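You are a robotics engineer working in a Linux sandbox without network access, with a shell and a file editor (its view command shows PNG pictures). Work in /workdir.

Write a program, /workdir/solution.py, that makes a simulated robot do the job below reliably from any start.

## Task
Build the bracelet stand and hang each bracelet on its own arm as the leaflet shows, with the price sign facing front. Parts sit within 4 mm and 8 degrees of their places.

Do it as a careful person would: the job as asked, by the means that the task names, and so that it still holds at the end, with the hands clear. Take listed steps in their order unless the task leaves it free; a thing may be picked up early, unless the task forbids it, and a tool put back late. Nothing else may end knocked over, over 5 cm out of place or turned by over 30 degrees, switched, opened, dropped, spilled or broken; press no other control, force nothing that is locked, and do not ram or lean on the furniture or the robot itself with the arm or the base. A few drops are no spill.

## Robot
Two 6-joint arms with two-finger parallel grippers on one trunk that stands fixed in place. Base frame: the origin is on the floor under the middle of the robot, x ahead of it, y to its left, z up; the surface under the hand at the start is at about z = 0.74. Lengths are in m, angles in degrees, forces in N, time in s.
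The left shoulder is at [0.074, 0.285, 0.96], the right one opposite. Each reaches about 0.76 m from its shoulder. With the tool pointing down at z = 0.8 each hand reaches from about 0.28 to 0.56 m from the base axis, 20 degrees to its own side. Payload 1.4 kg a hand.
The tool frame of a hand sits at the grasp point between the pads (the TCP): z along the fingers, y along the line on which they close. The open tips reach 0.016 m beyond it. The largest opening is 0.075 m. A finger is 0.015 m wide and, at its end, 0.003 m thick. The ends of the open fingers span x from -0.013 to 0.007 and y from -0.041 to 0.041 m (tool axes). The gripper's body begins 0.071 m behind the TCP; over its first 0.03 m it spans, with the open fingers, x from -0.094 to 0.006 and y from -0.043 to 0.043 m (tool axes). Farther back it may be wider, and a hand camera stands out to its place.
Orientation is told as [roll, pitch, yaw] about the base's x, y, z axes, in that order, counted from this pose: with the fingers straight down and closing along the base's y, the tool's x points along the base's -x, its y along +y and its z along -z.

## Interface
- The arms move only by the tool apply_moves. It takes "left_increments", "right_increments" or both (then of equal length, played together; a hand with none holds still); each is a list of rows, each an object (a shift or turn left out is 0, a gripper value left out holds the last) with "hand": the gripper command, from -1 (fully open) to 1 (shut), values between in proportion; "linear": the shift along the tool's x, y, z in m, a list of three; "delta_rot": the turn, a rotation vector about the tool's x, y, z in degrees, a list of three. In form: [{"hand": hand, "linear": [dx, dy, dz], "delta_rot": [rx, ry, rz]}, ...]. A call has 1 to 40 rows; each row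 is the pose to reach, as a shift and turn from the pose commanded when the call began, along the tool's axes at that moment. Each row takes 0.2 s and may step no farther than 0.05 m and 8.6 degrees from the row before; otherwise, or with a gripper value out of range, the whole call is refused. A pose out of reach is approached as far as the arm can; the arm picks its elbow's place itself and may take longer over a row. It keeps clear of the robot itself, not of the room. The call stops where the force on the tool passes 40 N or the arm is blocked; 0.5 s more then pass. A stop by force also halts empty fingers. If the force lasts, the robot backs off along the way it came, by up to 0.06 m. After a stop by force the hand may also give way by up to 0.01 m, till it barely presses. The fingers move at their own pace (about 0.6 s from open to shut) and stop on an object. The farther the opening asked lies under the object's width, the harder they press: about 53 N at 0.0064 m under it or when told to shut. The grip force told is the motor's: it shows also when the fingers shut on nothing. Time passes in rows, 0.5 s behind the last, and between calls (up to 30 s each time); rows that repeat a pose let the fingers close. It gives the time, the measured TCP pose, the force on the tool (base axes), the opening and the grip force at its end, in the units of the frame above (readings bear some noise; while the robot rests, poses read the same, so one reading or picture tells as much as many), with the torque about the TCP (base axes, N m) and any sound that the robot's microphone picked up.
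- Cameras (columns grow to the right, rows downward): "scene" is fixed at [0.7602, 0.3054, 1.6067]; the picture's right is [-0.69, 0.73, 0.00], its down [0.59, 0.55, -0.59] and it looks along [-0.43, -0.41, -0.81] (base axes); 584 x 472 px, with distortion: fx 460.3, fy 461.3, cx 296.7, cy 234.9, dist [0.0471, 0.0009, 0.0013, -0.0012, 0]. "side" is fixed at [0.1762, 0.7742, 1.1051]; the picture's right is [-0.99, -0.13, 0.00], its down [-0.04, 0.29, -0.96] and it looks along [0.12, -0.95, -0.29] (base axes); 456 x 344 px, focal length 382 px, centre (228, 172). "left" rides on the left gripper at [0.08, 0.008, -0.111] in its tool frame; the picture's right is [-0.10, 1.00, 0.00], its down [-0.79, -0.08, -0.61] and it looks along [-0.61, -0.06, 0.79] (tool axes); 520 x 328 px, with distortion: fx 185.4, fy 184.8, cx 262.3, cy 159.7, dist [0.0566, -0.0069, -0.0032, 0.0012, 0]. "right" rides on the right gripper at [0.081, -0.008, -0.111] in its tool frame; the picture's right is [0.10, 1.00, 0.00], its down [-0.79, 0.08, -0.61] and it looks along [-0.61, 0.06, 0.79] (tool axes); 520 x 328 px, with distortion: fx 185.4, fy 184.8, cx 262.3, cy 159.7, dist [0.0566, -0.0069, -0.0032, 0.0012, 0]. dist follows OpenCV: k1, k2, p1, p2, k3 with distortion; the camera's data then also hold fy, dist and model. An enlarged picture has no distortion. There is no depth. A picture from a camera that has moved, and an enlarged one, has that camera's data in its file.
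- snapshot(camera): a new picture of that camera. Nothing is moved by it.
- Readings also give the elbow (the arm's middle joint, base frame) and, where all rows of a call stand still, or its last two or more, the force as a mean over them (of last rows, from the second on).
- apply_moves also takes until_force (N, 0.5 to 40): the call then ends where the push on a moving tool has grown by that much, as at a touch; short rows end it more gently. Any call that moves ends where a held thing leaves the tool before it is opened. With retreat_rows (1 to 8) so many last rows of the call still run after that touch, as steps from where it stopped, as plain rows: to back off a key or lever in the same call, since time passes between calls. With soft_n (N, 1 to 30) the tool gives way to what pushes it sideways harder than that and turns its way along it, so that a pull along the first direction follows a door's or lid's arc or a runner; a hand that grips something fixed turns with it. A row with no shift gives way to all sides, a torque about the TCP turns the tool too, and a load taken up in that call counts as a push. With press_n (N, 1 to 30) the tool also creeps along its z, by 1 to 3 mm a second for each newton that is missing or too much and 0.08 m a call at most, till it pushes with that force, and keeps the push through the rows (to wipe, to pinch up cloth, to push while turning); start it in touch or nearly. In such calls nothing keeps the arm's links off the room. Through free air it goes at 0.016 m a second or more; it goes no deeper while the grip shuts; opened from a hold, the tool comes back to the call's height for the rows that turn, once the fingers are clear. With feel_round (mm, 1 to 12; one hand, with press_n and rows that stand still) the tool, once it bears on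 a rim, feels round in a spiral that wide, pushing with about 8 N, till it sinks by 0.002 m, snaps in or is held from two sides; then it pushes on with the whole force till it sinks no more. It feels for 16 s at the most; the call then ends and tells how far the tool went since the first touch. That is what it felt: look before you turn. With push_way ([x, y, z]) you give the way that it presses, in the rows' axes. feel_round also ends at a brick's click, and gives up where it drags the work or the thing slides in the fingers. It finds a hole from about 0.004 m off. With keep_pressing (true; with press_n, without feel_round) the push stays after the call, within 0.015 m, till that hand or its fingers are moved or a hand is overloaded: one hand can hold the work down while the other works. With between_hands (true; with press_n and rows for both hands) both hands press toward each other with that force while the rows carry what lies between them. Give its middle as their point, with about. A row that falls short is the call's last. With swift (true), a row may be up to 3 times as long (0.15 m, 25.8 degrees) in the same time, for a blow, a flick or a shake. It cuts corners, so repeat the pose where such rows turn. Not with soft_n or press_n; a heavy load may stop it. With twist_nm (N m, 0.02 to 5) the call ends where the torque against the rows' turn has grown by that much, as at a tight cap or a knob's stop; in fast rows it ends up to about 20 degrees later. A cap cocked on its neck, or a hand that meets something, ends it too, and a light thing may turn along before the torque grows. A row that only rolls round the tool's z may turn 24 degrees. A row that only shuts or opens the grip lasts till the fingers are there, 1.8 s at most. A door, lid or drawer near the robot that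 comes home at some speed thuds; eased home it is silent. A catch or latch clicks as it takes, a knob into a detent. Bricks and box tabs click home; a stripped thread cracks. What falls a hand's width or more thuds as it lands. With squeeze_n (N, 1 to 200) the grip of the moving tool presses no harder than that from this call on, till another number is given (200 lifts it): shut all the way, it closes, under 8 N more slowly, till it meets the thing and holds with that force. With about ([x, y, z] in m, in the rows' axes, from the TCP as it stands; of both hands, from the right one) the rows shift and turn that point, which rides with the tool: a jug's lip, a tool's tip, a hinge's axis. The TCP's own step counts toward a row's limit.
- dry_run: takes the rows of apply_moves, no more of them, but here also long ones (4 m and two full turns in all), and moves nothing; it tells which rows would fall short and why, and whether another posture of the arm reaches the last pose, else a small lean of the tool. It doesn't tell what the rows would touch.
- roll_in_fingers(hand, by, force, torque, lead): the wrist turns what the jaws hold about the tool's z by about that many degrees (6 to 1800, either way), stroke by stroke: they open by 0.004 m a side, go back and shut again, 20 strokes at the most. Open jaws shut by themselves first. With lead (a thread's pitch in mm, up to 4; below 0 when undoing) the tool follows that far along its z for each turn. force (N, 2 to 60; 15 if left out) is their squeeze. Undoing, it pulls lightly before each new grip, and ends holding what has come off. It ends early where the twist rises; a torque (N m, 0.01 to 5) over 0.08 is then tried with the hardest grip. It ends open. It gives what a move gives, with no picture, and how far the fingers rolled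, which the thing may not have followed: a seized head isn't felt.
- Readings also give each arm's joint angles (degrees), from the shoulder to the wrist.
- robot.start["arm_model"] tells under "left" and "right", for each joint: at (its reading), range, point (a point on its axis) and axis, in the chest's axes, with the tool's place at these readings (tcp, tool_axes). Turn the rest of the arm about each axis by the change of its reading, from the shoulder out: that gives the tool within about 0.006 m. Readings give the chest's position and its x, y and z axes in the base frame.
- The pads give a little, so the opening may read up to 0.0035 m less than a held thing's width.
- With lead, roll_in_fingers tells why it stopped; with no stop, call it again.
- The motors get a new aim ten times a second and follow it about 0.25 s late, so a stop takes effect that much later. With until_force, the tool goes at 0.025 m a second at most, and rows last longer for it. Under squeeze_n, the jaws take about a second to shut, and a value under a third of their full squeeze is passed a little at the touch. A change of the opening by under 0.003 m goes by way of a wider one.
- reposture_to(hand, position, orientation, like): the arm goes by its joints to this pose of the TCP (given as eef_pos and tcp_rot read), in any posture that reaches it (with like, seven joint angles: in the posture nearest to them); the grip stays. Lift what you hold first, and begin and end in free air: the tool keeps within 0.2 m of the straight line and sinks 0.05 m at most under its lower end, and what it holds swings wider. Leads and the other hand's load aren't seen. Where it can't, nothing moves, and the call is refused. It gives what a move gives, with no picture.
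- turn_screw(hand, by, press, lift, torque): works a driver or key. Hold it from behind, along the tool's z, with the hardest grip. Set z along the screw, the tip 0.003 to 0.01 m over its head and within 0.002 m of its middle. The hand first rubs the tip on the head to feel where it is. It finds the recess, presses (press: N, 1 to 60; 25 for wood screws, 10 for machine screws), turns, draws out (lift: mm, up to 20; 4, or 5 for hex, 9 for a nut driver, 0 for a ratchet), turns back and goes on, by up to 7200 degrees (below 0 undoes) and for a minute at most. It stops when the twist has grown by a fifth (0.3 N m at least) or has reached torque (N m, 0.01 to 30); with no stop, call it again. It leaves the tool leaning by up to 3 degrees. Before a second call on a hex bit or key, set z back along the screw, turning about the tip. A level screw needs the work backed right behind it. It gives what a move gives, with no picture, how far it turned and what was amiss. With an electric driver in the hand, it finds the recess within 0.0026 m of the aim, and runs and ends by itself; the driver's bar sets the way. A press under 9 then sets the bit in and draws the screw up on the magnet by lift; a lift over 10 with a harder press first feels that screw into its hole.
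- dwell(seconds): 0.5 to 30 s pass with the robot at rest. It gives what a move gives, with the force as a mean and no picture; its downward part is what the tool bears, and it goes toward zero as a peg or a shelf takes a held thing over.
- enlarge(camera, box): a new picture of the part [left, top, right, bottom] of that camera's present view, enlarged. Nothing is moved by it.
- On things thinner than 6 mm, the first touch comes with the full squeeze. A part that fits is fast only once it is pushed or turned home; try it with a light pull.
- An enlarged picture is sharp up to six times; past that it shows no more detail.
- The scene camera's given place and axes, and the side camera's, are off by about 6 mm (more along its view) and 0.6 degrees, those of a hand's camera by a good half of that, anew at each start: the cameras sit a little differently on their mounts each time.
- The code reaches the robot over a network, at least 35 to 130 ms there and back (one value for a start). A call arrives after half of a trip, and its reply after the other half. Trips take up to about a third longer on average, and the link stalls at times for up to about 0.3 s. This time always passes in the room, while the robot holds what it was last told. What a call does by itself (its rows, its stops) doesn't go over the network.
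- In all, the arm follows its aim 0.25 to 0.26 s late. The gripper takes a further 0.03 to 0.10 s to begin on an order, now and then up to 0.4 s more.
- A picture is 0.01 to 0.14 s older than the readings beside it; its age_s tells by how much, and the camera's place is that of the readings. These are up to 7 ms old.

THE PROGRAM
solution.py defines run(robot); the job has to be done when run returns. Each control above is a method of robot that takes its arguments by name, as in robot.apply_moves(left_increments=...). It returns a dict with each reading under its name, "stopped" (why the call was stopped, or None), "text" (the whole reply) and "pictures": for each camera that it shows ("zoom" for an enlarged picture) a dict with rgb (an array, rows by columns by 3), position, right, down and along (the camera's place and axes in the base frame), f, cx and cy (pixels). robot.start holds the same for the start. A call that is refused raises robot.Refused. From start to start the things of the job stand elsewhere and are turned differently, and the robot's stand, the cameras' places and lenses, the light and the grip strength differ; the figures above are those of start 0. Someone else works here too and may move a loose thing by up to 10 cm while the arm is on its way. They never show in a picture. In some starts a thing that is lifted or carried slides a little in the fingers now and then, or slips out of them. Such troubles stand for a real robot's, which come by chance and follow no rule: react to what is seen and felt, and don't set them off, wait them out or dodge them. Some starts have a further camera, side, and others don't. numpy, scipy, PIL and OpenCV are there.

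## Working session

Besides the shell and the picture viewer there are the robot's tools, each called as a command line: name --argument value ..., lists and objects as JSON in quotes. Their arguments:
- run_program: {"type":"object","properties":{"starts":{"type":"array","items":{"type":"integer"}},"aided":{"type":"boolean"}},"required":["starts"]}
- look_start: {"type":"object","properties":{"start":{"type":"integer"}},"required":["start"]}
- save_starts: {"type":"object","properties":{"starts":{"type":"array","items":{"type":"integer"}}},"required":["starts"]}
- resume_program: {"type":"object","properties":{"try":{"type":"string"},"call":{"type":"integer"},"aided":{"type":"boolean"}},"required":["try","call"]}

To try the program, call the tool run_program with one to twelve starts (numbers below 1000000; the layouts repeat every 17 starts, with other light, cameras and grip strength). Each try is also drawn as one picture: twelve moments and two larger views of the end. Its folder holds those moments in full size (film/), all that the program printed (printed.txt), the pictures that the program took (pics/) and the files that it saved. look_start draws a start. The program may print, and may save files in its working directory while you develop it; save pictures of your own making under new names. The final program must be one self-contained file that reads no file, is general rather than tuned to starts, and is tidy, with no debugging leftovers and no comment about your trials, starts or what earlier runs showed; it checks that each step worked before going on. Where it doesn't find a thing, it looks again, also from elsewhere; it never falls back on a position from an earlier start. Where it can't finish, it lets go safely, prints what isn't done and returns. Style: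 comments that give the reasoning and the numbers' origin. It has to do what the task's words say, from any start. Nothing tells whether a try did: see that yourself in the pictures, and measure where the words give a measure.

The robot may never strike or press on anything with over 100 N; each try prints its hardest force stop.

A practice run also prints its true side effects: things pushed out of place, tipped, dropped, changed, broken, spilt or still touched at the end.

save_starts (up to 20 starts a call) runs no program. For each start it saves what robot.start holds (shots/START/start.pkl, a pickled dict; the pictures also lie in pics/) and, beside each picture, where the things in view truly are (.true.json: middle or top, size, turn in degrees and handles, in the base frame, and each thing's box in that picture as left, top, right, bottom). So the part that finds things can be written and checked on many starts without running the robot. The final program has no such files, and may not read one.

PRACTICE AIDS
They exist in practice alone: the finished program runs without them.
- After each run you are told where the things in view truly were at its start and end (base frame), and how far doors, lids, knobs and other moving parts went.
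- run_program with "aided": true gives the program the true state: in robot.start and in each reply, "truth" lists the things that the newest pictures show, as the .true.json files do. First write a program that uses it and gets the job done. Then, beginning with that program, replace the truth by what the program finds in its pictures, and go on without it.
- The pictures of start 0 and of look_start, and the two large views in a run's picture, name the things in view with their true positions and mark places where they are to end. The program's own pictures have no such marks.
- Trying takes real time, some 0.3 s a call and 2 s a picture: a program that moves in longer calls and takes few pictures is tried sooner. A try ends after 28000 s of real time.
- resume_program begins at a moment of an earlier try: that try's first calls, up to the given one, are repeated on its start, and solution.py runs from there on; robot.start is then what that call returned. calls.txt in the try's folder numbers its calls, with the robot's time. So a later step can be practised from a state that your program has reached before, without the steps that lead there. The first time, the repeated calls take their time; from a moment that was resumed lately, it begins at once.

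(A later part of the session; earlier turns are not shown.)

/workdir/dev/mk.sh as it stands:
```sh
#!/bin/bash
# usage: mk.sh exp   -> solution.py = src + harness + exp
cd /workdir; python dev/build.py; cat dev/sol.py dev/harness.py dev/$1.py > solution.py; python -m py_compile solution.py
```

```bash
cd /workdir && cat src/i_job.py
```

```text
# -------------------------------------------------------------------------------------------- the job

# Views that between them cover the table, for the left hand: x, y, z, yaw, tilt. They differ widely in
# posture, which lets the filter tell the joints' errors from the things' places.
SURVEY = [(0.30, 0.40, 1.02, 10, 8), (0.40, 0.30, 1.03, 0, 20), (0.30, 0.30, 1.01, -90, 0),
          (0.30, 0.08, 1.0, -90, 0), (0.30, 0.12, 1.02, -25, 8), (0.27, 0.25, 1.01, -40, -3)]


# Large and tall things are sought first; what they account for is no evidence for the rest.
THINGS = ["base", "rack", "tall post", "medium post", *FIXTURES, "bar 1", "bar 2", "bar 3", *BRACELETS, "sign",
          "short post", "cone"]


class Job:
    def __init__(self, robot):
        self.world = World(robot)
        self.hands = self.world.arms
        self.things = {name: Body(self.world, name.rstrip(" 123")) for name in THINGS}
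        self.slots = {self.things[colour]: Body(self.world, "slot") for colour in BRACELETS}
        # The parts that have been handled, with the goals where they may be found.
        self.handled, self.deliveries = {}, Counter()
        self.surveyed = self.roomy = False

    def prepare(self):
        """Ties each hand's camera to its fingers and clears the view."""
        world = self.world
        for hand in self.hands:
            x, y, _ = hand.pose[:3, 3]
            hand.drive(hand.between(hand.angles, hand.reach(tool(x - 0.02, y, 1.02, 0, 6)), 0.02)[1:], grip=FULL_OPEN)
            view = picture(world, hand.name, cube(hand.pose, (0.01, 0.05, 0.018)))
            match = Match(view, [Fingertip(hand, 1), Fingertip(hand, -1)], 6, 0.8)
            if match.score > 0.55:
                match.commit()
            world.remove(view)
            hand.park()

    def keep_view(self, hand, points=None):
        view = picture(self.world, hand.name, points)
        view.attach(None)
        return view

    def survey(self):
        """Pictures of the whole table from the free hands, each time from somewhat different places."""
        views = []
        for hand in self.hands:
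            hand.park()
        for hand in (hand for hand in self.hands if not hand.held):
            hand.grip(0.004)
            for x, y, z, yaw, tilt in SURVEY + self.surveyed * RANDOM.normal(0, [0.01, 0.02, 0, 8, 3], (len(SURVEY), 5)):
                # A view that the stand is in the way of is raised.
                poses = tool(x, y * hand.side, z + np.array([0, 0.03, 0.06]), yaw * hand.side, tilt)
                q = inverse(hand.side, poses)
                for pose in poses[(headroom(q) > 0) & (hand.room(np.nan_to_num(q), hand.obstacles()) > 0.025)][:1]:
                    with suppress(Trouble):
                        hand.travel(pose)
                        views.append(self.keep_view(hand))
            hand.park()
        return views

    def stands(self, body, views):
        """Whether nothing in the views speaks against where a body is thought to be."""
        if body.lost:
            return False
        # A post that bears a bar is hard to see, but cannot have moved without it.
        if body.kind in FIXTURES or body.parent in self.hands or body.kind in POSTS and body.bears:
            return True
        before = self.world.snapshot()
        if confirm(body, views, unseen=1) > 0.7:
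            return True
        self.world.restore(before)
        return False

    def guesses(self, body, views, trust):
        """Where a body may be; its present place gets a bonus of trust."""
        evidence, goal = Evidence(views, WORK_AREA, body), self.handled.get(body)
        if body.parent in self.hands:
            n = 300
            slid = at(RANDOM.normal(0, 0.015, n), 0, RANDOM.normal(0, 0.015, n)) @ ry(RANDOM.normal(0, 30, n))
            guesses = [(evidence.score(body.shape, body.parent.pose @ T), T, in_hand(T, [0.004, 0.001, 0.004], [2, 6, 2]),
                        body.parent) for T in slid @ body.local]
            guesses = sorted(guesses, key=lambda g: -g[0])[:8]
        else:
            guesses = guesses_for(body, evidence, self.surveyed)
            for guess in goal.guesses()[::-1] if goal else ():
                guesses.insert(0, (evidence.score(body.shape, goal.parent.pose @ guess[0]) + 0.2, *guess))
        if not body.lost:
            guesses.insert(0, (evidence.score(body.shape, body.pose) + trust, body.local, body.give / 4, body.parent))
        return guesses

    def seek(self, body, views, trust):
        """Puts a body where the views make it likeliest; tells whether they bear that out well."""
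        before, give = body.pose, body.give
        support = best_guess(body, views, self.guesses(body, views, trust), *((12, 10) if body.kind == "base" else (4, 3)))
        stayed = gap(before, body.pose)[0] < 0.008
        if stayed:
            body.give = give
        T = body.pose
        if body in self.slots and abs(T[2, 3] - TABLE - body.shape.rests[0, 2, 3]) < 0.005:
            # A bracelet that stands upright is in a slot of a holder.
            self.slots[body].local = at(T[0, 3], T[1, 3], TABLE) @ rz(np.degrees(np.arctan2(-T[0, 1], T[1, 1])))
        print("   seek", body.kind, "%.2f" % support, body.pose[:3, 3] * 1e3, stayed)
        return support > (0.55 if stayed and self.surveyed else 0.73)

    def look_closer(self, body, views, trust):
        """Takes a hand to the likeliest places of a body in turn, till one is borne out."""
        visited = []
        while len(visited) < 4 and len(views) < 30:
            poses = [pose if parent is None else parent.pose @ pose for _, pose, _, parent in self.guesses(body, views, 0)]
            poses = [body.pose] * (not body.lost) + poses
            poses = [pose for pose in poses if all(gap(pose, place)[0] > 0.05 for place in visited)] + poses
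            if not poses:
                return
            visited.append(poses[0])
            spots = apply(poses[0], [p for _, p in body.shape.spots])
            for hand in sorted((h for h in self.hands if not h.held), key=lambda h: -h.side * spots[0, 1]):
                hand.other.park()
                if go_and_see(hand, spots, body, floor=TABLE + 0.1):
                    views.append(self.keep_view(hand))
                    fit(views[-1], [], neighbours(self.world, spots.mean(0), body))
                    if self.seek(body, views, trust):
                        return
                    break

    def take_stock(self, suspect=None):
        """Finds all things, or those again that are no longer where they were."""
        world, doubtful = self.world, []
        for view in list(world.views):
            world.remove(view)
        views = self.survey()
        for name, body in self.things.items():
            if body is suspect or not self.stands(body, views):
                # Small things have look-alikes in the clutter, so it takes more to believe that they have moved.
                trust = 0.4 if body is not suspect and body.shape.draw else 0.1
                if not self.seek(body, views, trust) and name not in FIXTURES:
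                    doubtful.append((body, views, trust))
            if name == "medium post" and not self.surveyed:
                # The large things, now known, tie the fixed camera to the hands.
                views.append(picture(world, "scene"))
                match = Match(views[-1], [b for b in world.bodies if not b.lost] or [body], 8)
                if match.score > 0.6:
                    match.commit()
        for doubt in doubtful:
            self.look_closer(*doubt)
        for view in views:
            world.remove(view)
        self.surveyed = True

    def steps(self):
        """The leaflet's steps as (part, goal); within a step the place farthest from the robot comes first."""
        things, base = self.things, self.things["base"]
        posts = sorted(POSTS, key=lambda name: -(base.pose @ at(y=POSTS[name][1]))[0, 3])
        # The bars are alike. The farthest suits the farthest post, as the hand must lean for both.
        bars = sorted((things[f"bar {k}"] for k in "123"), key=lambda bar: (bar.parent not in self.hands, -bar.pose[0, 3]))
        mounted = {bar.parent.kind: bar for bar in bars if isinstance(bar.parent, Body)}
        loose = [bar for bar in bars if bar not in mounted.values()]
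        bars = {name: mounted.get(name) or loose.pop(0) for name in posts}
        rings = sorted(BRACELETS, key=lambda c: (BRACELETS[c][0] != "tall post", posts.index(BRACELETS[c][0])))
        return ([(things[name], Joint(base, at(0, POSTS[name][1], BASE_TOP - TENON), TENON, 0.0015)) for name in posts]
                + [(bars[name], Joint(things[name], at(z=POSTS[name][0] - TENON + BAR_HALF), TENON, 0.0015, at(z=-BAR_HALF)))
                   for name in posts]
                + [(things["cone"], Joint(base, at(*CONE_HOLE, BASE_TOP - 0.012), 0.012, 0.001)),
                   (things["sign"], Joint(base, at(*SIGN_SLOT, BASE_TOP - SIGN_DEPTH), SIGN_DEPTH, 0.0005))]
                # A bracelet that has come to hang askew is hung anew, twice at the most.
                + [(things[c], Peg(bars[BRACELETS[c][0]], BRACELETS[c][1], self.deliveries[things[c]] < 3)) for c in rings])

    def undone(self):
        return [(part, goal) for part, goal in self.steps() if not goal.holds(part)]

    def hardship(self, shift):
        """What placing the cone and the sign, at the very front, would cost were the stand shifted so."""
        world, base = self.world, self.things["base"]
        before, total = world.snapshot(), 0
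        base.local = at(*shift) @ base.local
        for part, goal in self.undone():
            if part.kind in ("cone", "sign"):
                site, grasps, obstacles = goal.site(part), part.shape.grasps(3000), scenery(part)
                total += min((h.cost for hand in self.hands for h in best_holds(hand, [site], *grasps, obstacles)), default=20)
            goal.take(part)
        world.restore(before)
        return total

    def make_room(self):
        """Shifts the stand where it stands too near the robot or too far; it must stay within 5 cm."""
        base, now = self.things["base"], self.hardship([0, 0, 0])
        print("   hardship", now)
        if now > 7:
            rim = apply(base.pose, line(at(y=-0.13), at(y=0.13), 0.02)[:, None, :3, 3] + [(x, 0, 0.013) for x in (-0.1, 0, 0.1)])
            others = [(b.shape, b.pose) for b in self.world.bodies if b.root is not base]
            shifts = [s for s in apply(rz(around(90)), [(0.04, 0, 0)])[:, 0] if clearance(rim + s, 0, others).min() > 0.003]
            costs = [self.hardship(shift) for shift in shifts]
            print("   hardship", shifts, costs)
            if costs and min(costs) < now - 3:
                drag(self.things["medium post"], shifts[np.argmin(costs)])
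        self.roomy = True

    def deliver(self, part, goal):
        if part.lost or goal.parent.lost:
            raise Missing(part if part.lost else goal.parent, "has not been found")
        for hand in self.hands:
            if hand.held not in (None, part):
                set_down(hand)
        for _ in range(6):
            holds = plan(part, goal)
            if part.parent not in self.hands:
                pick(holds[0], part)
                self.handled[part] = goal
            elif len(holds) > 1:
                take_over(holds[1], part)
            else:
                self.deliveries[part] += 1
                return (plug if isinstance(goal, Joint) else hang)(holds[0], part, goal)
        raise Trouble(f"the {part.kind} finds no hold that suits its place")

    def recover(self, trouble, failures):
        """Brings the hands and the knowledge of the scene back into order."""
        for hand in self.hands:
            hand.back_off()
        if isinstance(trouble, Missing) or failures > 1:
            self.take_stock(getattr(trouble, "body", None))
        # A hold that has failed three times is given up for a new one.
        for hand in self.hands:
            if hand.held and failures % 3 == 0:
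                set_down(hand)

    def work(self):
        """Goes through the steps till a last survey finds them all done, or till eight tries in a row fail."""
        trouble, failures = None, 0
        for _ in range(50):
            try:
                if trouble:
                    self.recover(trouble, failures)
                if not self.surveyed:
                    self.prepare()
                if not (self.surveyed and self.undone()):
                    self.take_stock()
                if not self.undone():
                    return
                if not self.roomy and self.undone()[0][0].kind not in POSTS:
                    self.make_room()
                self.deliver(*self.undone()[0])
                trouble, failures = None, 0
            except Trouble as error:
                print("Trying again:", error)
                trouble, failures = error, failures + 1
                if failures == 8:
                    return

    def leave(self):
        """Puts down what is still held and takes the hands clear, with three tries for each."""
        for hand in self.hands * 3:
            with suppress(Trouble):
                hand.back_off()
                if hand.held:
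                    set_down(hand)
                hand.park()


def run(robot):
    job = Job(robot)
    job.work()
    job.leave()
    undone = [part.kind + " bracelet" * (part.kind in BRACELETS) for part, _ in job.undone()]
    print("Not in place: " + ", ".join(undone) if undone else "The stand is built and the bracelets hang on it.")
```

```bash
cd /workdir && bash dev/mk.sh exp3 && cat src/h_skills.py
```

```text
# ------------------------------------------------------------------------------------- handling a part

def make_sure(hand, body):
    """Sees a body where it is thought to be, with another camera or from elsewhere if need be."""
    world, spots = hand.world, apply(body.pose, [p for _, p in body.shape.spots])
    face_on = body.kind in BRACELETS and body.parent in world.arms
    for name in (hand.name, "scene", hand.other.name):
        if share_seen(world, name, spots, body) > 0.3 and not (face_on and edge_on(world.cameras[name], body)):
            if look(world, name, [body], hull_of(body, 0.025))[body]:
                return
    if not hand.other.held and go_and_see(hand.other, spots, body, across=body.pose[:3, [0, 2]] * face_on):
        look(world, hand.other.name, [], spots, enlarged=False)
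        seen = look(world, hand.other.name, [body], hull_of(body, 0.025))[body]
        hand.other.park()
        if seen:
            return
    raise Missing(body)


def look_round(hand, centre, *bodies):
    """Ties the hand to all that stands about a place, and makes sure of the bodies named."""
    for body, seen in look(hand.world, hand.name, bodies, centre[None], enlarged=False).items():
        if seen is False:
            make_sure(hand, body)


def check_hold(hand):
    """Finds out how the part sits in the fingers, where it may have slid or turned."""
    part = hand.held
    if not hand.grips():
        raise Missing(part, "has slipped out of the fingers")
    # It slides mostly downward, which the hand's own camera may not notice.
    down = np.r_[hand.pose[2, :3] * [0.003, 0, 0.003] @ part.local[:3, :3], 0, 0, 0]
    part.loosen(in_hand(part.local, [0.001, 0.0001, 0.001], [0.2, 1, 0.2]) + np.outer(down, down))
    make_sure(hand, part)


def close_on(hold, part):
    """Brings a hand to a part that stands somewhere or is held by the other hand, and shuts it there.

    Gives the part's pose in the hand.
    """
    hand, world = hold.hand, part.world

    def aim(back):
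        return part.pose @ hold.grasp @ at(z=-back)

    hand.travel(aim(BACK), hold.width + 2 * PLAY, short=0.06)
    look_round(hand, part.pose[:3, 3], part)
    hand.travel(aim(BACK))
    for back in (BACK / 2, 0):
        make_sure(hand, part)
        hand.slide(aim(back))
    # The pads set three of the six freedoms right as they shut.
    local = inv(hold.grasp @ from_twist(to_twist(inv(aim(0)) @ hand.pose) * [1, 0, 1, 0, 1, 0]))
    hand.grip(0)
    hand.width = hold.width
    if not (hand.grips() and hold.width - 0.005 < hand.opening < hold.width + 0.004):
        hand.grip(hold.width + 2 * PLAY)
        hand.withdraw(hand.pose @ at(z=-BACK))
        raise Missing(part, "is not between the fingers")
    return local


def grasp(hold, part):
    local = close_on(hold, part)
    part.put(local, in_hand(local, [0.001, 0.0004, 0.001], [1, 2, 1]), hold.hand)
    part.give = in_hand(local, [0.012, 0.001, 0.012], [1.5, 10, 1.5]) + spread(0, [0, 8 * (part.kind in BRACELETS), 0])
    hold.hand.load(part)


def let_go(hand):
    hand.load(None)
    hand.grip(hand.width + 2 * PLAY)
    hand.withdraw(hand.pose @ at(z=-BACK))


def comes_along(hand, bearer, seat):
    """Whether the thing that the held part stood in has been lifted with it."""
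    world = hand.world
    view, before = picture(world, hand.name), world.snapshot()
    bearer.loosen(spread([0.003, 0.003, 0.015], 2))
    match = Match(view, [bearer], 12)
    risen = (view.pose @ match.moved(0) @ seat - bearer.pose @ seat)[2, 3]
    world.restore(before)
    world.remove(view)
    print("   along %.2f %.1f" % (match.score, risen * 1e3))
    return match.score > 0.6 and risen > 0.014


def pick(hold, part):
    hand, bearer, seat, way = hold.hand, part.parent, part.local, origin(part).way
    hand.other.park()
    grasp(hold, part)
    start = hand.pose
    hand.slide(*[at(*shift) @ start for shift in way], step=0.003)
    # A tenon can wedge in its hole.
    if bearer is not None and part.kind in POSTS and comes_along(hand, bearer, seat):
        hand.slide(start, step=0.002)
        part.put(seat, spread(0.0005, 1), bearer)
        let_go(hand)
        raise Missing(bearer, "was lifted with the " + part.kind)
    check_hold(hand)


def take_over(hold, part):
    giver = hold.hand.other
    hold.hand.park()
    giver.travel(hold.poses[0] @ inv(part.local))
    check_hold(giver)
    grasp(hold, part)
    let_go(giver)
    check_hold(hold.hand)


def shaken(hand, parent):
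    """Any touch may have nudged the stand, bent the arm or turned the part between the pads."""
    hand.held.loosen(in_hand(hand.held.local, [0.0007, 0.0001, 0.0007], [0.1, 0.5, 0.1]))
    parent.root.loosen(resting(parent.root.pose, 0.001, 0.3, 0.01))
    hand.loosen(0.3)


def watch(hand, parent, spot, half, within):
    """Looks at the held part and its parent about a spot, till their gap there is known within so much."""
    world, part = hand.world, hand.held

    def look_with(name):
        before = part.local
        if share_seen(world, name, cube(spot, half / 2), part, parent) > 0.3:
            look(world, name, [part, parent], cube(spot, half), shifted=name != hand.name)
            # What the hand's own camera told is void if the part turns out to sit otherwise.
            if gap(before, part.local)[0] > 0.003 and name != hand.name:
                look_with(hand.name)

    def doubt():
        A = adjoint(inv(at(*spot[:3, 3])) @ part.pose)[:3]
        values, vectors = np.linalg.eigh(A @ world.doubt(part, parent) @ A.T * np.outer([1, 1, 0.5], [1, 1, 0.5]))
        return np.sqrt(values[-1]), vectors[:, -1:]

    if not hand.grips() or False in look(world, hand.name, [part, parent], cube(spot, half), shifted=False).values():
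        check_hold(hand)
        look_round(hand, spot[:3, 3], parent)
        look_with(hand.name)
    for name in (hand.other.name, "scene"):
        if doubt()[0] > within * 0.7:
            look_with(name)
    for _ in range(2):
        if doubt()[0] > within and go_and_see(hand.other, cube(spot, half / 2), part, parent, across=doubt()[1]):
            look_round(hand.other, spot[:3, 3])
            look_with(hand.other.name)
    print("   doubt %.2f" % (doubt()[0] * 1e3))


def plug(hold, part, joint):
    """Sets the held part into its joint, sees it home and lets go."""
    hand, parent, depth = hold.hand, joint.parent, joint.depth
    part.reframe(inv(hold.poses[-1]) @ joint.pose())
    # A degree's turn moves the ends of the sign by all of its slot's play.
    half, askew = (0.04, 0.4) if part.kind == "sign" else (0.02, 1.0)

    def aim(height, shift=(0, 0), yaw=0):
        return joint.pose(height) @ at(*shift) @ rz(yaw) @ inv(part.local)

    def tip():
        return (part.local @ joint.tip)[:3, 3]

    def offset():
        return apply(inv(joint.pose() @ joint.tip) @ hand.pose, [tip()])[0]

    def poised(shift, askew):
        return hand.poised(aim(depth - joint.lead_in, shift), tip(), HOVER + joint.lead_in, askew)

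    def wiggle(target, goal):
        """Circles about a target under a light, growing push, till the part is down to a goal height.

        The circling keeps the joints from sticking, so that the hole can lead the part. The arm skids off
        what it presses on, so each round is shifted by what the last one missed.
        """
        middle = target
        for count in range(7):
            if offset()[2] > goal:
                height = min(offset()[2], depth) - 0.001
                circle = [aim(height, middle + 0.0014 * rz(a)[:2, 0], 2 * askew * rz(a)[1, 0]) for a in range(45, 720, 60)]
                hand.slide(*circle, aim(height, middle), press=0.6 + 0.3 * count, point=joint.mouth[:3, 3])
                middle = np.clip(middle + 0.7 * (target - offset()[:2]), -0.006, 0.006)
                print("   wiggled", offset() * 1e3)
        return offset()[2] <= goal

    def enter(shift):
        shaken(hand, parent)
        for _ in range(2):
            watch(hand, parent, joint.mouth @ at(z=HOVER / 2), half, 0.0005)
            print("   offset", offset() * 1e3)
            if hand.line_up(lambda: poised(shift, askew), askew) < 0.5:
                break
        hand.lower(tip(), offset()[2] - depth + 0.005)
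        print("   lowered", offset() * 1e3)
        return wiggle(shift, depth - 0.0035)

    def sink():
        for _ in range(2):
            for newtons in (0, 4, 8):
                if offset()[2] > 0.001:
                    hand.slide(aim(-0.002, offset()[:2] / 2), step=0.002, press=newtons, point=joint.mouth[:3, 3])
                    print("   pushed", newtons, offset() * 1e3)
            shaken(hand, parent)
            watch(hand, parent, joint.mouth, half, 0.001)
            print("   offset", offset() * 1e3)
            if offset()[2] < 0.0025:
                return True
            wiggle(offset()[:2] / 2, offset()[2] - 0.002)
        return False

    hand.other.park()
    hand.travel(aim(depth + HOVER + 0.004), short=0.05)
    check_hold(hand)
    look_round(hand, joint.mouth[:3, 3], parent, part)
    # The soft wrist lets a blocked part skid away from it but not toward it, so the aim is a little short.
    strut = apply(inv(joint.mouth), [links(hand.side, hand.reach(aim(depth)))[4][:3, 3]])[0]
    short = joint.lead_in / 3 * np.clip(5 * strut[:2] / max(strut[2], 0.01), -1, 1)
    hand.travel(at(z=0.002) @ forward(hand.side, poised(short, 0)))
    for attempt in range(6):
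        # Should the sight be a little off, later tries scatter round the aim.
        if enter(short + RANDOM.normal(0, 0.0002 * attempt, 2)) and sink():
            break
        hand.slide(aim(depth + 0.003, offset()[:2]), aim(depth + HOVER), step=0.002)
        check_hold(hand)
    else:
        raise Missing(part, "does not enter its joint")
    joint.take(part)
    let_go(hand)
    make_sure(hand, part)


def hang(hold, part, peg):
    """Threads the held bracelet onto its bar and lets go."""
    hand, bar = hold.hand, peg.parent
    local, way = inv(bar.pose) @ hold.poses[-1], peg.site(part).way

    def aim(shift):
        return at(*shift) @ bar.pose @ local @ inv(part.local)

    def miss():
        """How far the ring is from where it is to be let go, in the bar's axes."""
        return (inv(bar.pose) @ part.pose - local)[:3, 3]

    hand.other.park()
    hand.travel(aim(way[-1]), short=0.05)
    check_hold(hand)
    look_round(hand, bar.pose[:3, 3], bar, part)
    hand.travel(aim(way[-1]))
    look_round(hand, bar.pose[:3, 3], bar, part)
    check_hold(hand)
    shaken(hand, bar)
    watch(hand, bar, bar.pose @ at(np.sign(local[0, 3]) * 0.09), 0.05, 0.0012)
    hand.slide(*[aim(shift) for shift in way[::-1]])
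    shaken(hand, bar)
    watch(hand, bar, part.pose, 0.045, 0.0015)
    print("   threaded", miss() * 1e3)
    if norm(miss() - way[0]) > 0.013:
        hand.withdraw(at(*way[-1] - way[0]) @ hand.pose)
        raise Missing(part, "bracelet has not slipped onto its bar")
    for count in range(5):
        if not count or abs(miss()[0]) > 0.001:
            hand.slide(aim([0, 0, 0]), step=0.002)
            print("   placed", miss() * 1e3)
    part.reframe(min(part.shape.turns, key=lambda T: gap(peg.seat, local @ T)[1]))
    peg.take(part)
    let_go(hand)
    make_sure(hand, part)


def set_down(hand):
    """Puts the held part on a free patch of the table."""
    part, world = hand.held, hand.world
    obstacles, n = hand.obstacles(), 300
    places = at(uniform(0.25, 0.6, n), hand.side * uniform(-0.1, 0.55, n), TABLE + 0.002) @ rz(uniform(-180, 180, n))
    poses = chain(places, part.shape.rests, part.shape.turns[::len(part.shape.turns) // 8 + 1])
    balls = part.shape.balls
    poses = poses[clearance(apply(poses, balls[:, :3]), balls[:, 3], obstacles, 0, 0.05) > 0.04]
    # It must lie safely, so the lower its middle the better.
    site = Site(poses, [(0, 0, 0.03)], 100 * (apply(poses, [part.shape.middle])[:, 0, 2] - TABLE))
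    holds = best_holds(hand, [site], inv(part.local)[None], np.array([hand.width]), np.zeros(1), obstacles, 1.5)
    if not holds:
        raise Trouble(f"no place to set the {part.kind} down")
    pose = holds[0].poses[0]
    hand.travel(at(z=0.03) @ pose @ inv(part.local))
    look_round(hand, pose[:3, 3])
    hand.slide(pose @ inv(part.local))
    part.put(at(z=-0.002) @ pose, resting(pose, 0.005, 6))
    let_go(hand)


def drag(post, shift):
    """Shifts the stand over the table by a post that stands in it."""
    world, base, obstacles = post.world, post.parent, scenery(post)
    grasps, widths, costs = post.shape.grasps(3000)
    # Held low, the post levers least in its hole.
    costs += 30 * (apply(post.pose, grasps[:, :3, 3])[:, 2] - TABLE)
    holds = [h for hand in world.arms for h in best_holds(hand, [Site(post.pose, [shift])], grasps, widths, costs, obstacles)[:1]]
    if not holds:
        raise Trouble("no grasp to shift the stand by")
    hold = min(holds, key=lambda h: h.cost)
    hand, goal = hold.hand, post.pose[:3, 3] + shift
    hand.other.park()
    local = close_on(hold, post)
    # The arm trails by as much as the stand's friction bends it, so each pull adds some of what the last one lacked.
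    lag = np.zeros(3)
    for count in range(5):
        rest = (goal - (hand.pose @ local)[:3, 3]) * [1, 1, 0]
        if norm(rest) > 0.003:
            lag += rest * 0.5 * (count > 0)
            hand.slide(at(*rest + lag) @ hand.pose, step=0.002, press=0)
    moved = at(*((hand.pose @ local)[:3, 3] - post.pose[:3, 3]) * [1, 1, 0]) @ base.pose
    base.put(moved, resting(moved, 0.004, 3))
    let_go(hand)
    look_round(hand, goal, base, post)
```

run_program --starts '[34,35,37,38,41,44,45,46,47]' --aided true

```text
start 34: the program ran to its end; ended at 1568 s after 671 calls; force stops 0; side effects: none; picture: runs/031_start34/film.png
truly, at the start (base frame, m): stand base middle [0.278, -0.158, 0.753], turned -104.0 degrees; short post middle [0.593, -0.492, 0.785], turned 150.0 degrees; linen bracelet bar middle [0.361, 0.088, 0.756], turned -60.0 degrees; medium post middle [0.394, -0.343, 0.818], turned -91.0 degrees; linen bracelet bar middle [0.381, 0.259, 0.756], turned -1.0 degrees; tall post middle [0.39, -0.483, 0.846], turned -91.0 degrees; linen bracelet bar middle [0.498, -0.082, 0.756], turned 93.0 degrees; red stone bracelet middle [0.231, -0.444, 0.786], turned -91.0 degrees; orange stone bracelet middle [0.228, 0.093, 0.786], turned -77.0 degrees; green stone bracelet middle [0.215, 0.146, 0.786], turned -77.0 degrees; black stone bracelet middle [0.232, -0.334, 0.786], turned -91.0 degrees; blue stone bracelet middle [0.232, -0.389, 0.786], turned -91.0 degrees; pink stone bracelet middle [0.241, 0.037, 0.786], turned -77.0 degrees; bracelet price sign middle [0.325, -0.372, 0.779], turned -91.0 degrees; ring cone middle [0.336, -0.548, 0.776], turned 177.0 degrees; bracelet holder middle [0.228, 0.091, 0.754], turned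 -77.0 degrees
truly, at the end (base frame, m): stand base middle [0.319, -0.149, 0.753], turned -118.0 degrees; short post middle [0.279, -0.128, 0.793], turned -118.0 degrees; linen bracelet bar middle [0.345, -0.163, 0.891], turned -117.0 degrees; medium post middle [0.345, -0.164, 0.82], turned -118.0 degrees; linen bracelet bar middle [0.279, -0.128, 0.836], turned -118.0 degrees; tall post middle [0.411, -0.199, 0.848], turned -118.0 degrees; linen bracelet bar middle [0.411, -0.199, 0.946], turned 62.0 degrees; red stone bracelet middle [0.303, -0.082, 0.824], turned -118.0 degrees; orange stone bracelet middle [0.254, -0.174, 0.824], turned -118.0 degrees; green stone bracelet middle [0.369, -0.117, 0.879], turned -117.0 degrees; black stone bracelet middle [0.321, -0.21, 0.879], turned -118.0 degrees; blue stone bracelet middle [0.435, -0.153, 0.934], turned -118.0 degrees; pink stone bracelet middle [0.387, -0.245, 0.934], turned -118.0 degrees; bracelet price sign middle [0.245, -0.058, 0.781], turned -118.0 degrees; ring cone middle [0.198, -0.147, 0.79], turned -149.0 degrees; bracelet holder middle [0.232, -0.39, 0.754], turned -91.0 degrees
truth: pin 1/-90! blu 1/-90! bla 2/-90! gre 0/-89! ora 1/-90! red 1/-90!
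tall:31 medium:31 short:50 [c162 p44 left arm: pose out of reach] bar:40 [c229 p68 left arm: stopped in row 12 (left hand): the held thing left the tool; the commanded pose is now the measured one] bar:37 [c266 p82 the bar has not been found] bar:35 cone:81 sign:56 pink:32 blue:26 black:25 green:33 orange:25 red:28 | calls 670 cpu 104 real 1389

start 35: the program ran to its end; ended at 1651 s after 649 calls; force stops 0; side effects: none; picture: runs/031_start35/film.png
truly, at the start (base frame, m): stand base middle [0.476, 0.041, 0.753], turned 87.0 degrees; short post middle [0.292, -0.088, 0.785], turned 7.0 degrees; linen bracelet bar middle [0.465, 0.258, 0.756], turned -93.0 degrees; medium post middle [0.602, -0.174, 0.818], turned -75.0 degrees; linen bracelet bar middle [0.527, 0.256, 0.756], turned 93.0 degrees; tall post middle [0.638, -0.31, 0.846], turned -75.0 degrees; linen bracelet bar middle [0.606, 0.28, 0.756], turned -75.0 degrees; red stone bracelet middle [0.439, -0.23, 0.786], turned -78.0 degrees; orange stone bracelet middle [0.372, 0.323, 0.786], turned -77.0 degrees; green stone bracelet middle [0.359, 0.377, 0.786], turned -77.0 degrees; black stone bracelet middle [0.417, -0.122, 0.786], turned -78.0 degrees; blue stone bracelet middle [0.428, -0.176, 0.786], turned -78.0 degrees; pink stone bracelet middle [0.385, 0.267, 0.786], turned -77.0 degrees; bracelet price sign middle [0.544, -0.221, 0.779], turned -75.0 degrees; ring cone middle [0.28, -0.269, 0.776], turned 105.0 degrees; bracelet holder middle [0.372, 0.322, 0.754], turned -77.0 degrees
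truly, at the end (base frame, m): stand base middle [0.476, 0.041, 0.753], turned 87.0 degrees; short post middle [0.521, 0.038, 0.793], turned 87.0 degrees; linen bracelet bar middle [0.371, 0.047, 0.946], turned -93.0 degrees; medium post middle [0.446, 0.043, 0.82], turned -4.0 degrees; linen bracelet bar middle [0.446, 0.043, 0.891], turned 85.0 degrees; tall post middle [0.371, 0.047, 0.848], turned -3.0 degrees; linen bracelet bar middle [0.521, 0.038, 0.836], turned -93.0 degrees; red stone bracelet middle [0.518, -0.015, 0.824], turned -83.0 degrees; orange stone bracelet middle [0.524, 0.091, 0.824], turned 86.0 degrees; green stone bracelet middle [0.441, -0.009, 0.879], turned -96.0 degrees; black stone bracelet middle [0.45, 0.095, 0.879], turned -95.0 degrees; blue stone bracelet middle [0.368, -0.005, 0.934], turned -90.0 degrees; pink stone bracelet middle [0.374, 0.101, 0.934], turned -93.0 degrees; bracelet price sign middle [0.581, -0.01, 0.781], turned 87.0 degrees; ring cone middle [0.587, 0.089, 0.79], turned 109.0 degrees; bracelet holder middle [0.372, 0.322, 0.754], turned -77.0 degrees
truth: pin 3/-90! blu 2/-87! bla 1/88! gre 3/87! ora 1/89! red 2/-80!
short:28 medium:38 tall:38 [c154 p44 the bar is not in its place] bar:28 bar:38 bar:40 cone:49 sign:65 pink:27 blue:27 orange:61 orange:23 red:25 black:29 green:29 | calls 648 cpu 153 real 1460

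start 37: the program ran to its end; ended at 1123 s after 532 calls; force stops 0; side effects: none; picture: runs/031_start37/film.png
truly, at the start (base frame, m): stand base middle [0.349, -0.124, 0.753], turned -96.0 degrees; short post middle [0.666, -0.325, 0.785], turned -137.0 degrees; linen bracelet bar middle [0.399, 0.131, 0.756], turned -90.0 degrees; medium post middle [0.469, -0.301, 0.818], turned -97.0 degrees; linen bracelet bar middle [0.452, 0.212, 0.756], turned 92.0 degrees; tall post middle [0.451, -0.44, 0.846], turned -97.0 degrees; linen bracelet bar middle [0.517, 0.218, 0.756], turned -88.0 degrees; red stone bracelet middle [0.258, -0.402, 0.786], turned -87.0 degrees; orange stone bracelet middle [0.268, 0.095, 0.786], turned -81.0 degrees; green stone bracelet middle [0.259, 0.149, 0.786], turned -81.0 degrees; black stone bracelet middle [0.252, -0.292, 0.786], turned -87.0 degrees; blue stone bracelet middle [0.255, -0.347, 0.786], turned -87.0 degrees; pink stone bracelet middle [0.278, 0.038, 0.786], turned -81.0 degrees; bracelet price sign middle [0.397, -0.322, 0.779], turned -97.0 degrees; ring cone middle [0.595, -0.289, 0.776], turned -143.0 degrees; bracelet holder middle [0.268, 0.094, 0.754], turned -81.0 degrees
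truly, at the end (base frame, m): stand base middle [0.349, -0.124, 0.753], turned -96.0 degrees; short post middle [0.304, -0.12, 0.793], turned -96.0 degrees; linen bracelet bar middle [0.304, -0.119, 0.836], turned -96.0 degrees; medium post middle [0.379, -0.127, 0.82], turned -96.0 degrees; linen bracelet bar middle [0.379, -0.127, 0.891], turned 84.0 degrees; tall post middle [0.453, -0.134, 0.848], turned -95.0 degrees; linen bracelet bar middle [0.453, -0.134, 0.946], turned -95.0 degrees; red stone bracelet middle [0.309, -0.068, 0.824], turned -96.0 degrees; orange stone bracelet middle [0.299, -0.172, 0.824], turned -96.0 degrees; green stone bracelet middle [0.384, -0.074, 0.879], turned -95.0 degrees; black stone bracelet middle [0.374, -0.178, 0.879], turned -96.0 degrees; blue stone bracelet middle [0.458, -0.083, 0.934], turned -95.0 degrees; pink stone bracelet middle [0.448, -0.186, 0.934], turned -95.0 degrees; bracelet price sign middle [0.246, -0.069, 0.781], turned -96.0 degrees; ring cone middle [0.236, -0.168, 0.79], turned -95.0 degrees; bracelet holder middle [0.255, -0.349, 0.754], turned -87.0 degrees
truth: pin 1/-89! blu 0/-89! bla 2/-90! gre 2/-89! ora 2/-90! red 1/-90!
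tall:30 medium:31 short:39 bar:48 bar:45 bar:39 cone:35 sign:35 pink:25 blue:26 black:29 green:26 orange:29 red:29 | calls 531 cpu 51 real 932

start 38: the program ran to its end; ended at 1184 s after 544 calls; force stops 0; side effects: none; picture: runs/031_start38/film.png
truly, at the start (base frame, m): stand base middle [0.373, -0.04, 0.753], turned -98.0 degrees; short post middle [0.592, -0.12, 0.785], turned 94.0 degrees; linen bracelet bar middle [0.423, 0.193, 0.756], turned -88.0 degrees; medium post middle [0.553, -0.271, 0.818], turned -103.0 degrees; linen bracelet bar middle [0.492, 0.222, 0.756], turned -82.0 degrees; tall post middle [0.521, -0.407, 0.846], turned -103.0 degrees; linen bracelet bar middle [0.591, 0.087, 0.756], turned -88.0 degrees; red stone bracelet middle [0.336, -0.367, 0.786], turned -68.0 degrees; orange stone bracelet middle [0.319, 0.223, 0.786], turned -70.0 degrees; green stone bracelet middle [0.3, 0.275, 0.786], turned -70.0 degrees; black stone bracelet middle [0.294, -0.265, 0.786], turned -68.0 degrees; blue stone bracelet middle [0.315, -0.316, 0.786], turned -68.0 degrees; pink stone bracelet middle [0.338, 0.169, 0.786], turned -70.0 degrees; bracelet price sign middle [0.48, -0.284, 0.779], turned -103.0 degrees; ring cone middle [0.64, -0.279, 0.776], turned 77.0 degrees; bracelet holder middle [0.315, -0.317, 0.754], turned -68.0 degrees
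truly, at the end (base frame, m): stand base middle [0.373, -0.04, 0.753], turned -98.0 degrees; short post middle [0.328, -0.033, 0.793], turned 172.0 degrees; linen bracelet bar middle [0.328, -0.033, 0.836], turned -98.0 degrees; medium post middle [0.403, -0.044, 0.82], turned -98.0 degrees; linen bracelet bar middle [0.403, -0.044, 0.891], turned -98.0 degrees; tall post middle [0.477, -0.055, 0.848], turned -98.0 degrees; linen bracelet bar middle [0.477, -0.055, 0.946], turned -98.0 degrees; red stone bracelet middle [0.336, 0.019, 0.824], turned -97.0 degrees; orange stone bracelet middle [0.321, -0.084, 0.824], turned -98.0 degrees; green stone bracelet middle [0.41, 0.008, 0.879], turned -97.0 degrees; black stone bracelet middle [0.395, -0.096, 0.879], turned -98.0 degrees; blue stone bracelet middle [0.484, -0.004, 0.934], turned -98.0 degrees; pink stone bracelet middle [0.47, -0.105, 0.934], turned -98.0 degrees; bracelet price sign middle [0.272, 0.02, 0.781], turned -99.0 degrees; ring cone middle [0.258, -0.079, 0.79], turned 169.0 degrees; bracelet holder middle [0.315, -0.317, 0.754], turned -68.0 degrees
truth: pin 2/-90! blu 1/-90! bla 1/-90! gre 1/-89! ora 1/-90! red 2/-89!
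tall:45 medium:42 short:35 bar:49 bar:30 bar:34 cone:43 sign:43 pink:26 blue:28 black:24 green:26 orange:27 red:29 | calls 543 cpu 55 real 967

start 41: the program ran to its end; ended at 2300 s after 854 calls; force stops 3, the hardest at 43 N; side effects: w stand holder is still touched; w stand bracelet red is still touched; w stand bracelet blue is still touched; picture: runs/031_start41/film.png
truly, at the start (base frame, m): stand base middle [0.506, -0.15, 0.753], turned -96.0 degrees; short post middle [0.55, -0.567, 0.785], turned 143.0 degrees; linen bracelet bar middle [0.547, 0.079, 0.756], turned -74.0 degrees; medium post middle [0.644, -0.33, 0.818], turned -97.0 degrees; linen bracelet bar middle [0.342, 0.185, 0.756], turned 84.0 degrees; tall post middle [0.627, -0.469, 0.846], turned -97.0 degrees; linen bracelet bar middle [0.686, 0.097, 0.756], turned 71.0 degrees; red stone bracelet middle [0.455, -0.428, 0.786], turned -80.0 degrees; orange stone bracelet middle [0.427, 0.101, 0.786], turned -92.0 degrees; green stone bracelet middle [0.429, 0.156, 0.786], turned -92.0 degrees; black stone bracelet middle [0.436, -0.319, 0.786], turned -80.0 degrees; blue stone bracelet middle [0.445, -0.374, 0.786], turned -80.0 degrees; pink stone bracelet middle [0.425, 0.044, 0.786], turned -92.0 degrees; bracelet price sign middle [0.573, -0.351, 0.779], turned -97.0 degrees; ring cone middle [0.448, -0.498, 0.776], turned -129.0 degrees; bracelet holder middle [0.446, -0.375, 0.754], turned -80.0 degrees
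truly, at the end (base frame, m): stand base middle [0.506, -0.15, 0.753], turned -96.0 degrees; short post middle [0.461, -0.145, 0.793], turned 174.0 degrees; linen bracelet bar middle [0.61, -0.161, 0.946], turned -95.0 degrees; medium post middle [0.535, -0.153, 0.82], turned -96.0 degrees; linen bracelet bar middle [0.535, -0.153, 0.891], turned 84.0 degrees; tall post middle [0.61, -0.161, 0.848], turned -96.0 degrees; linen bracelet bar middle [0.461, -0.145, 0.836], turned 84.0 degrees; red stone bracelet middle [0.282, -0.229, 0.822], turned 16.0 degrees; orange stone bracelet middle [0.427, 0.101, 0.786], turned -92.0 degrees; green stone bracelet middle [0.429, 0.156, 0.786], turned -92.0 degrees; black stone bracelet middle [0.202, -0.254, 0.883], turned 17.0 degrees; blue stone bracelet middle [0.241, -0.244, 0.853], turned 16.0 degrees; pink stone bracelet middle [0.425, 0.044, 0.786], turned -92.0 degrees; bracelet price sign middle [0.573, -0.351, 0.779], turned -97.0 degrees; ring cone middle [0.511, -0.22, 0.777], turned 139.0 degrees; bracelet holder middle [0.224, -0.245, 0.826], turned 17.0 degrees
truth: BAD cone [ 14.1 121.3 -13. ] 0 BAD sign [237.9 196.6  -2. ] -1 pin 346/-86! blu 406/22! bla 331/23! gre 295/-86! ora 302/-86! red 228/22!
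tall:56 medium:50 short:43 [c198 p57 right arm: stopped in row 15 (right hand): the held thing left the tool; the commanded pose is now the measured one] bar:59 bar:50 [c307 p91 the bar has not been found] bar:37 [c383 p113 the cone is not between the fingers] [c420 p116 the cone is not between the fingers] [c570 p146 right arm: stopped in row 16 (right hand): the held thing left the tool; the commanded pose is now the measured one] [c624 p157 the cone is not in its place] [c682 p176 the cone is not between the fingers] [c738 p192 the cone is not between the fingers] [c795 p208 the cone is not in its place] | calls 853 cpu 149 real 2031

start 44: the program ran to its end; ended at 1206 s after 519 calls; force stops 0; side effects: none; picture: runs/031_start44/film.png
truly, at the start (base frame, m): stand base middle [0.423, -0.02, 0.753], turned -86.0 degrees; short post middle [0.25, -0.251, 0.785], turned -147.0 degrees; linen bracelet bar middle [0.397, 0.253, 0.756], turned -84.0 degrees; medium post middle [0.54, -0.275, 0.818], turned -113.0 degrees; linen bracelet bar middle [0.466, 0.242, 0.756], turned -84.0 degrees; tall post middle [0.485, -0.404, 0.846], turned -113.0 degrees; linen bracelet bar middle [0.552, 0.208, 0.756], turned 70.0 degrees; red stone bracelet middle [0.325, -0.304, 0.786], turned -89.0 degrees; orange stone bracelet middle [0.28, 0.235, 0.786], turned -98.0 degrees; green stone bracelet middle [0.288, 0.289, 0.786], turned -98.0 degrees; black stone bracelet middle [0.324, -0.194, 0.786], turned -89.0 degrees; blue stone bracelet middle [0.325, -0.249, 0.786], turned -89.0 degrees; pink stone bracelet middle [0.272, 0.178, 0.786], turned -98.0 degrees; bracelet price sign middle [0.466, -0.276, 0.779], turned -113.0 degrees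; ring cone middle [0.441, -0.231, 0.776], turned 105.0 degrees; bracelet holder middle [0.28, 0.233, 0.754], turned -98.0 degrees
truly, at the end (base frame, m): stand base middle [0.423, -0.02, 0.753], turned -86.0 degrees; short post middle [0.378, -0.023, 0.793], turned 4.0 degrees; linen bracelet bar middle [0.378, -0.023, 0.836], turned -85.0 degrees; medium post middle [0.452, -0.018, 0.82], turned -86.0 degrees; linen bracelet bar middle [0.452, -0.018, 0.891], turned -86.0 degrees; tall post middle [0.527, -0.012, 0.848], turned -86.0 degrees; linen bracelet bar middle [0.527, -0.012, 0.946], turned -86.0 degrees; red stone bracelet middle [0.374, 0.03, 0.824], turned -84.0 degrees; orange stone bracelet middle [0.382, -0.075, 0.824], turned -85.0 degrees; green stone bracelet middle [0.449, 0.035, 0.879], turned -84.0 degrees; black stone bracelet middle [0.456, -0.07, 0.879], turned -86.0 degrees; blue stone bracelet middle [0.523, 0.039, 0.934], turned -86.0 degrees; pink stone bracelet middle [0.531, -0.065, 0.934], turned -86.0 degrees; bracelet price sign middle [0.312, 0.017, 0.781], turned -86.0 degrees; ring cone middle [0.319, -0.083, 0.79], turned -163.0 degrees; bracelet holder middle [0.325, -0.251, 0.754], turned -89.0 degrees
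truth: pin 1/-90! blu 0/-90! bla 0/-90! gre 1/-88! ora 1/-89! red 1/-88!
tall:33 medium:31 short:44 bar:48 bar:35 bar:37 cone:34 sign:34 pink:26 blue:26 black:24 green:24 orange:25 red:28 | calls 518 cpu 54 real 1031

start 45: the program ran to its end; ended at 1753 s after 674 calls; force stops 0; side effects: none; picture: runs/031_start45/film.png
truly, at the start (base frame, m): stand base middle [0.467, -0.113, 0.753], turned 82.0 degrees; short post middle [0.477, -0.401, 0.785], turned -10.0 degrees; linen bracelet bar middle [0.339, 0.211, 0.756], turned -89.0 degrees; medium post middle [0.613, -0.311, 0.818], turned -73.0 degrees; linen bracelet bar middle [0.539, 0.147, 0.756], turned -93.0 degrees; tall post middle [0.654, -0.445, 0.846], turned -73.0 degrees; linen bracelet bar middle [0.623, 0.129, 0.756], turned 94.0 degrees; red stone bracelet middle [0.346, -0.413, 0.786], turned -91.0 degrees; orange stone bracelet middle [0.448, 0.187, 0.786], turned -94.0 degrees; green stone bracelet middle [0.452, 0.242, 0.786], turned -94.0 degrees; black stone bracelet middle [0.349, -0.303, 0.786], turned -91.0 degrees; blue stone bracelet middle [0.348, -0.358, 0.786], turned -91.0 degrees; pink stone bracelet middle [0.443, 0.129, 0.786], turned -94.0 degrees; bracelet price sign middle [0.556, -0.359, 0.779], turned -73.0 degrees; ring cone middle [0.443, -0.28, 0.776], turned 98.0 degrees; bracelet holder middle [0.348, -0.359, 0.754], turned -91.0 degrees
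truly, at the end (base frame, m): stand base middle [0.467, -0.113, 0.753], turned 82.0 degrees; short post middle [0.511, -0.119, 0.793], turned -8.0 degrees; linen bracelet bar middle [0.363, -0.098, 0.946], turned -97.0 degrees; medium post middle [0.437, -0.109, 0.82], turned -98.0 degrees; linen bracelet bar middle [0.437, -0.109, 0.891], turned -98.0 degrees; tall post middle [0.362, -0.098, 0.848], turned -98.0 degrees; linen bracelet bar middle [0.511, -0.119, 0.836], turned 82.0 degrees; red stone bracelet middle [0.504, -0.171, 0.824], turned -98.0 degrees; orange stone bracelet middle [0.518, -0.069, 0.824], turned 72.0 degrees; green stone bracelet middle [0.429, -0.161, 0.879], turned 83.0 degrees; black stone bracelet middle [0.444, -0.057, 0.879], turned -97.0 degrees; blue stone bracelet middle [0.356, -0.151, 0.934], turned -89.0 degrees; pink stone bracelet middle [0.37, -0.044, 0.934], turned -75.0 degrees; bracelet price sign middle [0.567, -0.172, 0.781], turned 82.0 degrees; ring cone middle [0.581, -0.074, 0.79], turned 59.0 degrees; bracelet holder middle [0.348, -0.359, 0.754], turned -91.0 degrees
truth: pin 3/-67! blu 1/-81! bla 2/-89! gre 2/-89! ora 2/80! red 1/-90!
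short:33 medium:35 tall:40 bar:28 bar:33 bar:39 cone:33 [c285 p96 the sign has no grasp that brings it to its place] sign:35 pink:26 blue:26 orange:37 [c438 p147 right arm: no free way] orange:24 [c463 p159 right arm: no free way] orange:43 red:24 black:26 black:23 black:25 green:43 | calls 673 cpu 314 real 1687

start 46: the program ran to its end; ended at 1532 s after 599 calls; force stops 0; side effects: none; picture: runs/031_start46/film.png
truly, at the start (base frame, m): stand base middle [0.418, -0.097, 0.753], turned -86.0 degrees; short post middle [0.75, -0.299, 0.785], turned 102.0 degrees; linen bracelet bar middle [0.488, 0.134, 0.756], turned -101.0 degrees; medium post middle [0.543, -0.28, 0.818], turned -81.0 degrees; linen bracelet bar middle [0.449, 0.31, 0.756], turned -175.0 degrees; tall post middle [0.565, -0.418, 0.846], turned -81.0 degrees; linen bracelet bar middle [0.603, 0.119, 0.756], turned -93.0 degrees; red stone bracelet middle [0.313, -0.401, 0.786], turned -91.0 degrees; orange stone bracelet middle [0.334, 0.145, 0.786], turned -105.0 degrees; green stone bracelet middle [0.348, 0.198, 0.786], turned -105.0 degrees; black stone bracelet middle [0.315, -0.291, 0.786], turned -91.0 degrees; blue stone bracelet middle [0.314, -0.346, 0.786], turned -91.0 degrees; pink stone bracelet middle [0.318, 0.089, 0.786], turned -105.0 degrees; bracelet price sign middle [0.48, -0.321, 0.779], turned -81.0 degrees; ring cone middle [0.484, -0.525, 0.776], turned -177.0 degrees; bracelet holder middle [0.333, 0.144, 0.754], turned -105.0 degrees
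truly, at the end (base frame, m): stand base middle [0.418, -0.097, 0.753], turned -86.0 degrees; short post middle [0.373, -0.1, 0.793], turned -176.0 degrees; linen bracelet bar middle [0.448, -0.095, 0.891], turned -86.0 degrees; medium post middle [0.448, -0.095, 0.82], turned -86.0 degrees; linen bracelet bar middle [0.373, -0.1, 0.836], turned 94.0 degrees; tall post middle [0.522, -0.09, 0.848], turned -86.0 degrees; linen bracelet bar middle [0.523, -0.09, 0.946], turned -86.0 degrees; red stone bracelet middle [0.369, -0.045, 0.824], turned -86.0 degrees; orange stone bracelet middle [0.377, -0.153, 0.824], turned 93.0 degrees; green stone bracelet middle [0.444, -0.043, 0.879], turned -85.0 degrees; black stone bracelet middle [0.451, -0.147, 0.879], turned -86.0 degrees; blue stone bracelet middle [0.519, -0.037, 0.934], turned -85.0 degrees; pink stone bracelet middle [0.526, -0.144, 0.934], turned 93.0 degrees; bracelet price sign middle [0.307, -0.06, 0.781], turned -86.0 degrees; ring cone middle [0.314, -0.16, 0.79], turned -105.0 degrees; bracelet holder middle [0.314, -0.347, 0.754], turned -91.0 degrees
truth: pin 2/89! blu 1/-89! bla 0/-90! gre 1/-89! ora 2/89! red 3/-90!
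tall:39 medium:37 short:38 bar:31 bar:35 bar:30 cone:37 sign:40 [c324 p111 left arm: no free way] pink:39 blue:30 black:39 green:36 green:35 orange:35 red:32 | calls 598 cpu 63 real 1318

start 47: the program ran to its end; ended at 1639 s after 738 calls; force stops 0; side effects: none; picture: runs/031_start47/film.png
truly, at the start (base frame, m): stand base middle [0.327, -0.083, 0.753], turned 88.0 degrees; short post middle [0.357, -0.271, 0.785], turned -35.0 degrees; linen bracelet bar middle [0.521, -0.009, 0.756], turned -91.0 degrees; medium post middle [0.517, -0.264, 0.818], turned -99.0 degrees; linen bracelet bar middle [0.422, 0.247, 0.756], turned 77.0 degrees; tall post middle [0.495, -0.403, 0.846], turned -99.0 degrees; linen bracelet bar middle [0.518, 0.2, 0.756], turned -103.0 degrees; red stone bracelet middle [0.284, -0.378, 0.786], turned -84.0 degrees; orange stone bracelet middle [0.296, 0.202, 0.786], turned -93.0 degrees; green stone bracelet middle [0.298, 0.257, 0.786], turned -93.0 degrees; black stone bracelet middle [0.272, -0.269, 0.786], turned -84.0 degrees; blue stone bracelet middle [0.278, -0.324, 0.786], turned -84.0 degrees; pink stone bracelet middle [0.293, 0.144, 0.786], turned -93.0 degrees; bracelet price sign middle [0.445, -0.283, 0.779], turned -99.0 degrees; ring cone middle [0.193, -0.32, 0.776], turned 113.0 degrees; bracelet holder middle [0.296, 0.2, 0.754], turned -93.0 degrees
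truly, at the end (base frame, m): stand base middle [0.327, -0.083, 0.753], turned 88.0 degrees; short post middle [0.372, -0.085, 0.793], turned -2.0 degrees; linen bracelet bar middle [0.372, -0.085, 0.836], turned -92.0 degrees; medium post middle [0.297, -0.082, 0.82], turned -2.0 degrees; linen bracelet bar middle [0.222, -0.079, 0.946], turned -92.0 degrees; tall post middle [0.222, -0.079, 0.848], turned -2.0 degrees; linen bracelet bar middle [0.297, -0.082, 0.891], turned 88.0 degrees; red stone bracelet middle [0.37, -0.137, 0.824], turned -92.0 degrees; orange stone bracelet middle [0.374, -0.033, 0.824], turned -94.0 degrees; green stone bracelet middle [0.296, -0.134, 0.879], turned 94.0 degrees; black stone bracelet middle [0.299, -0.031, 0.879], turned -92.0 degrees; blue stone bracelet middle [0.22, -0.132, 0.934], turned -95.0 degrees; pink stone bracelet middle [0.224, -0.027, 0.934], turned -91.0 degrees; bracelet price sign middle [0.433, -0.133, 0.781], turned 88.0 degrees; ring cone middle [0.437, -0.033, 0.79], turned 7.0 degrees; bracelet holder middle [0.278, -0.325, 0.754], turned -84.0 degrees
truth: pin 1/-89! blu 1/87! bla 1/-90! gre 0/-84! ora 1/88! red 1/-90!
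short:37 medium:38 tall:44 bar:34 bar:37 bar:34 [c276 p92 the right arm would meet the robot's body] cone:56 sign:137 pink:26 pink:26 pink:30 blue:26 orange:25 red:25 black:24 green:27 blue:29 | calls 737 cpu 95 real 1513
```

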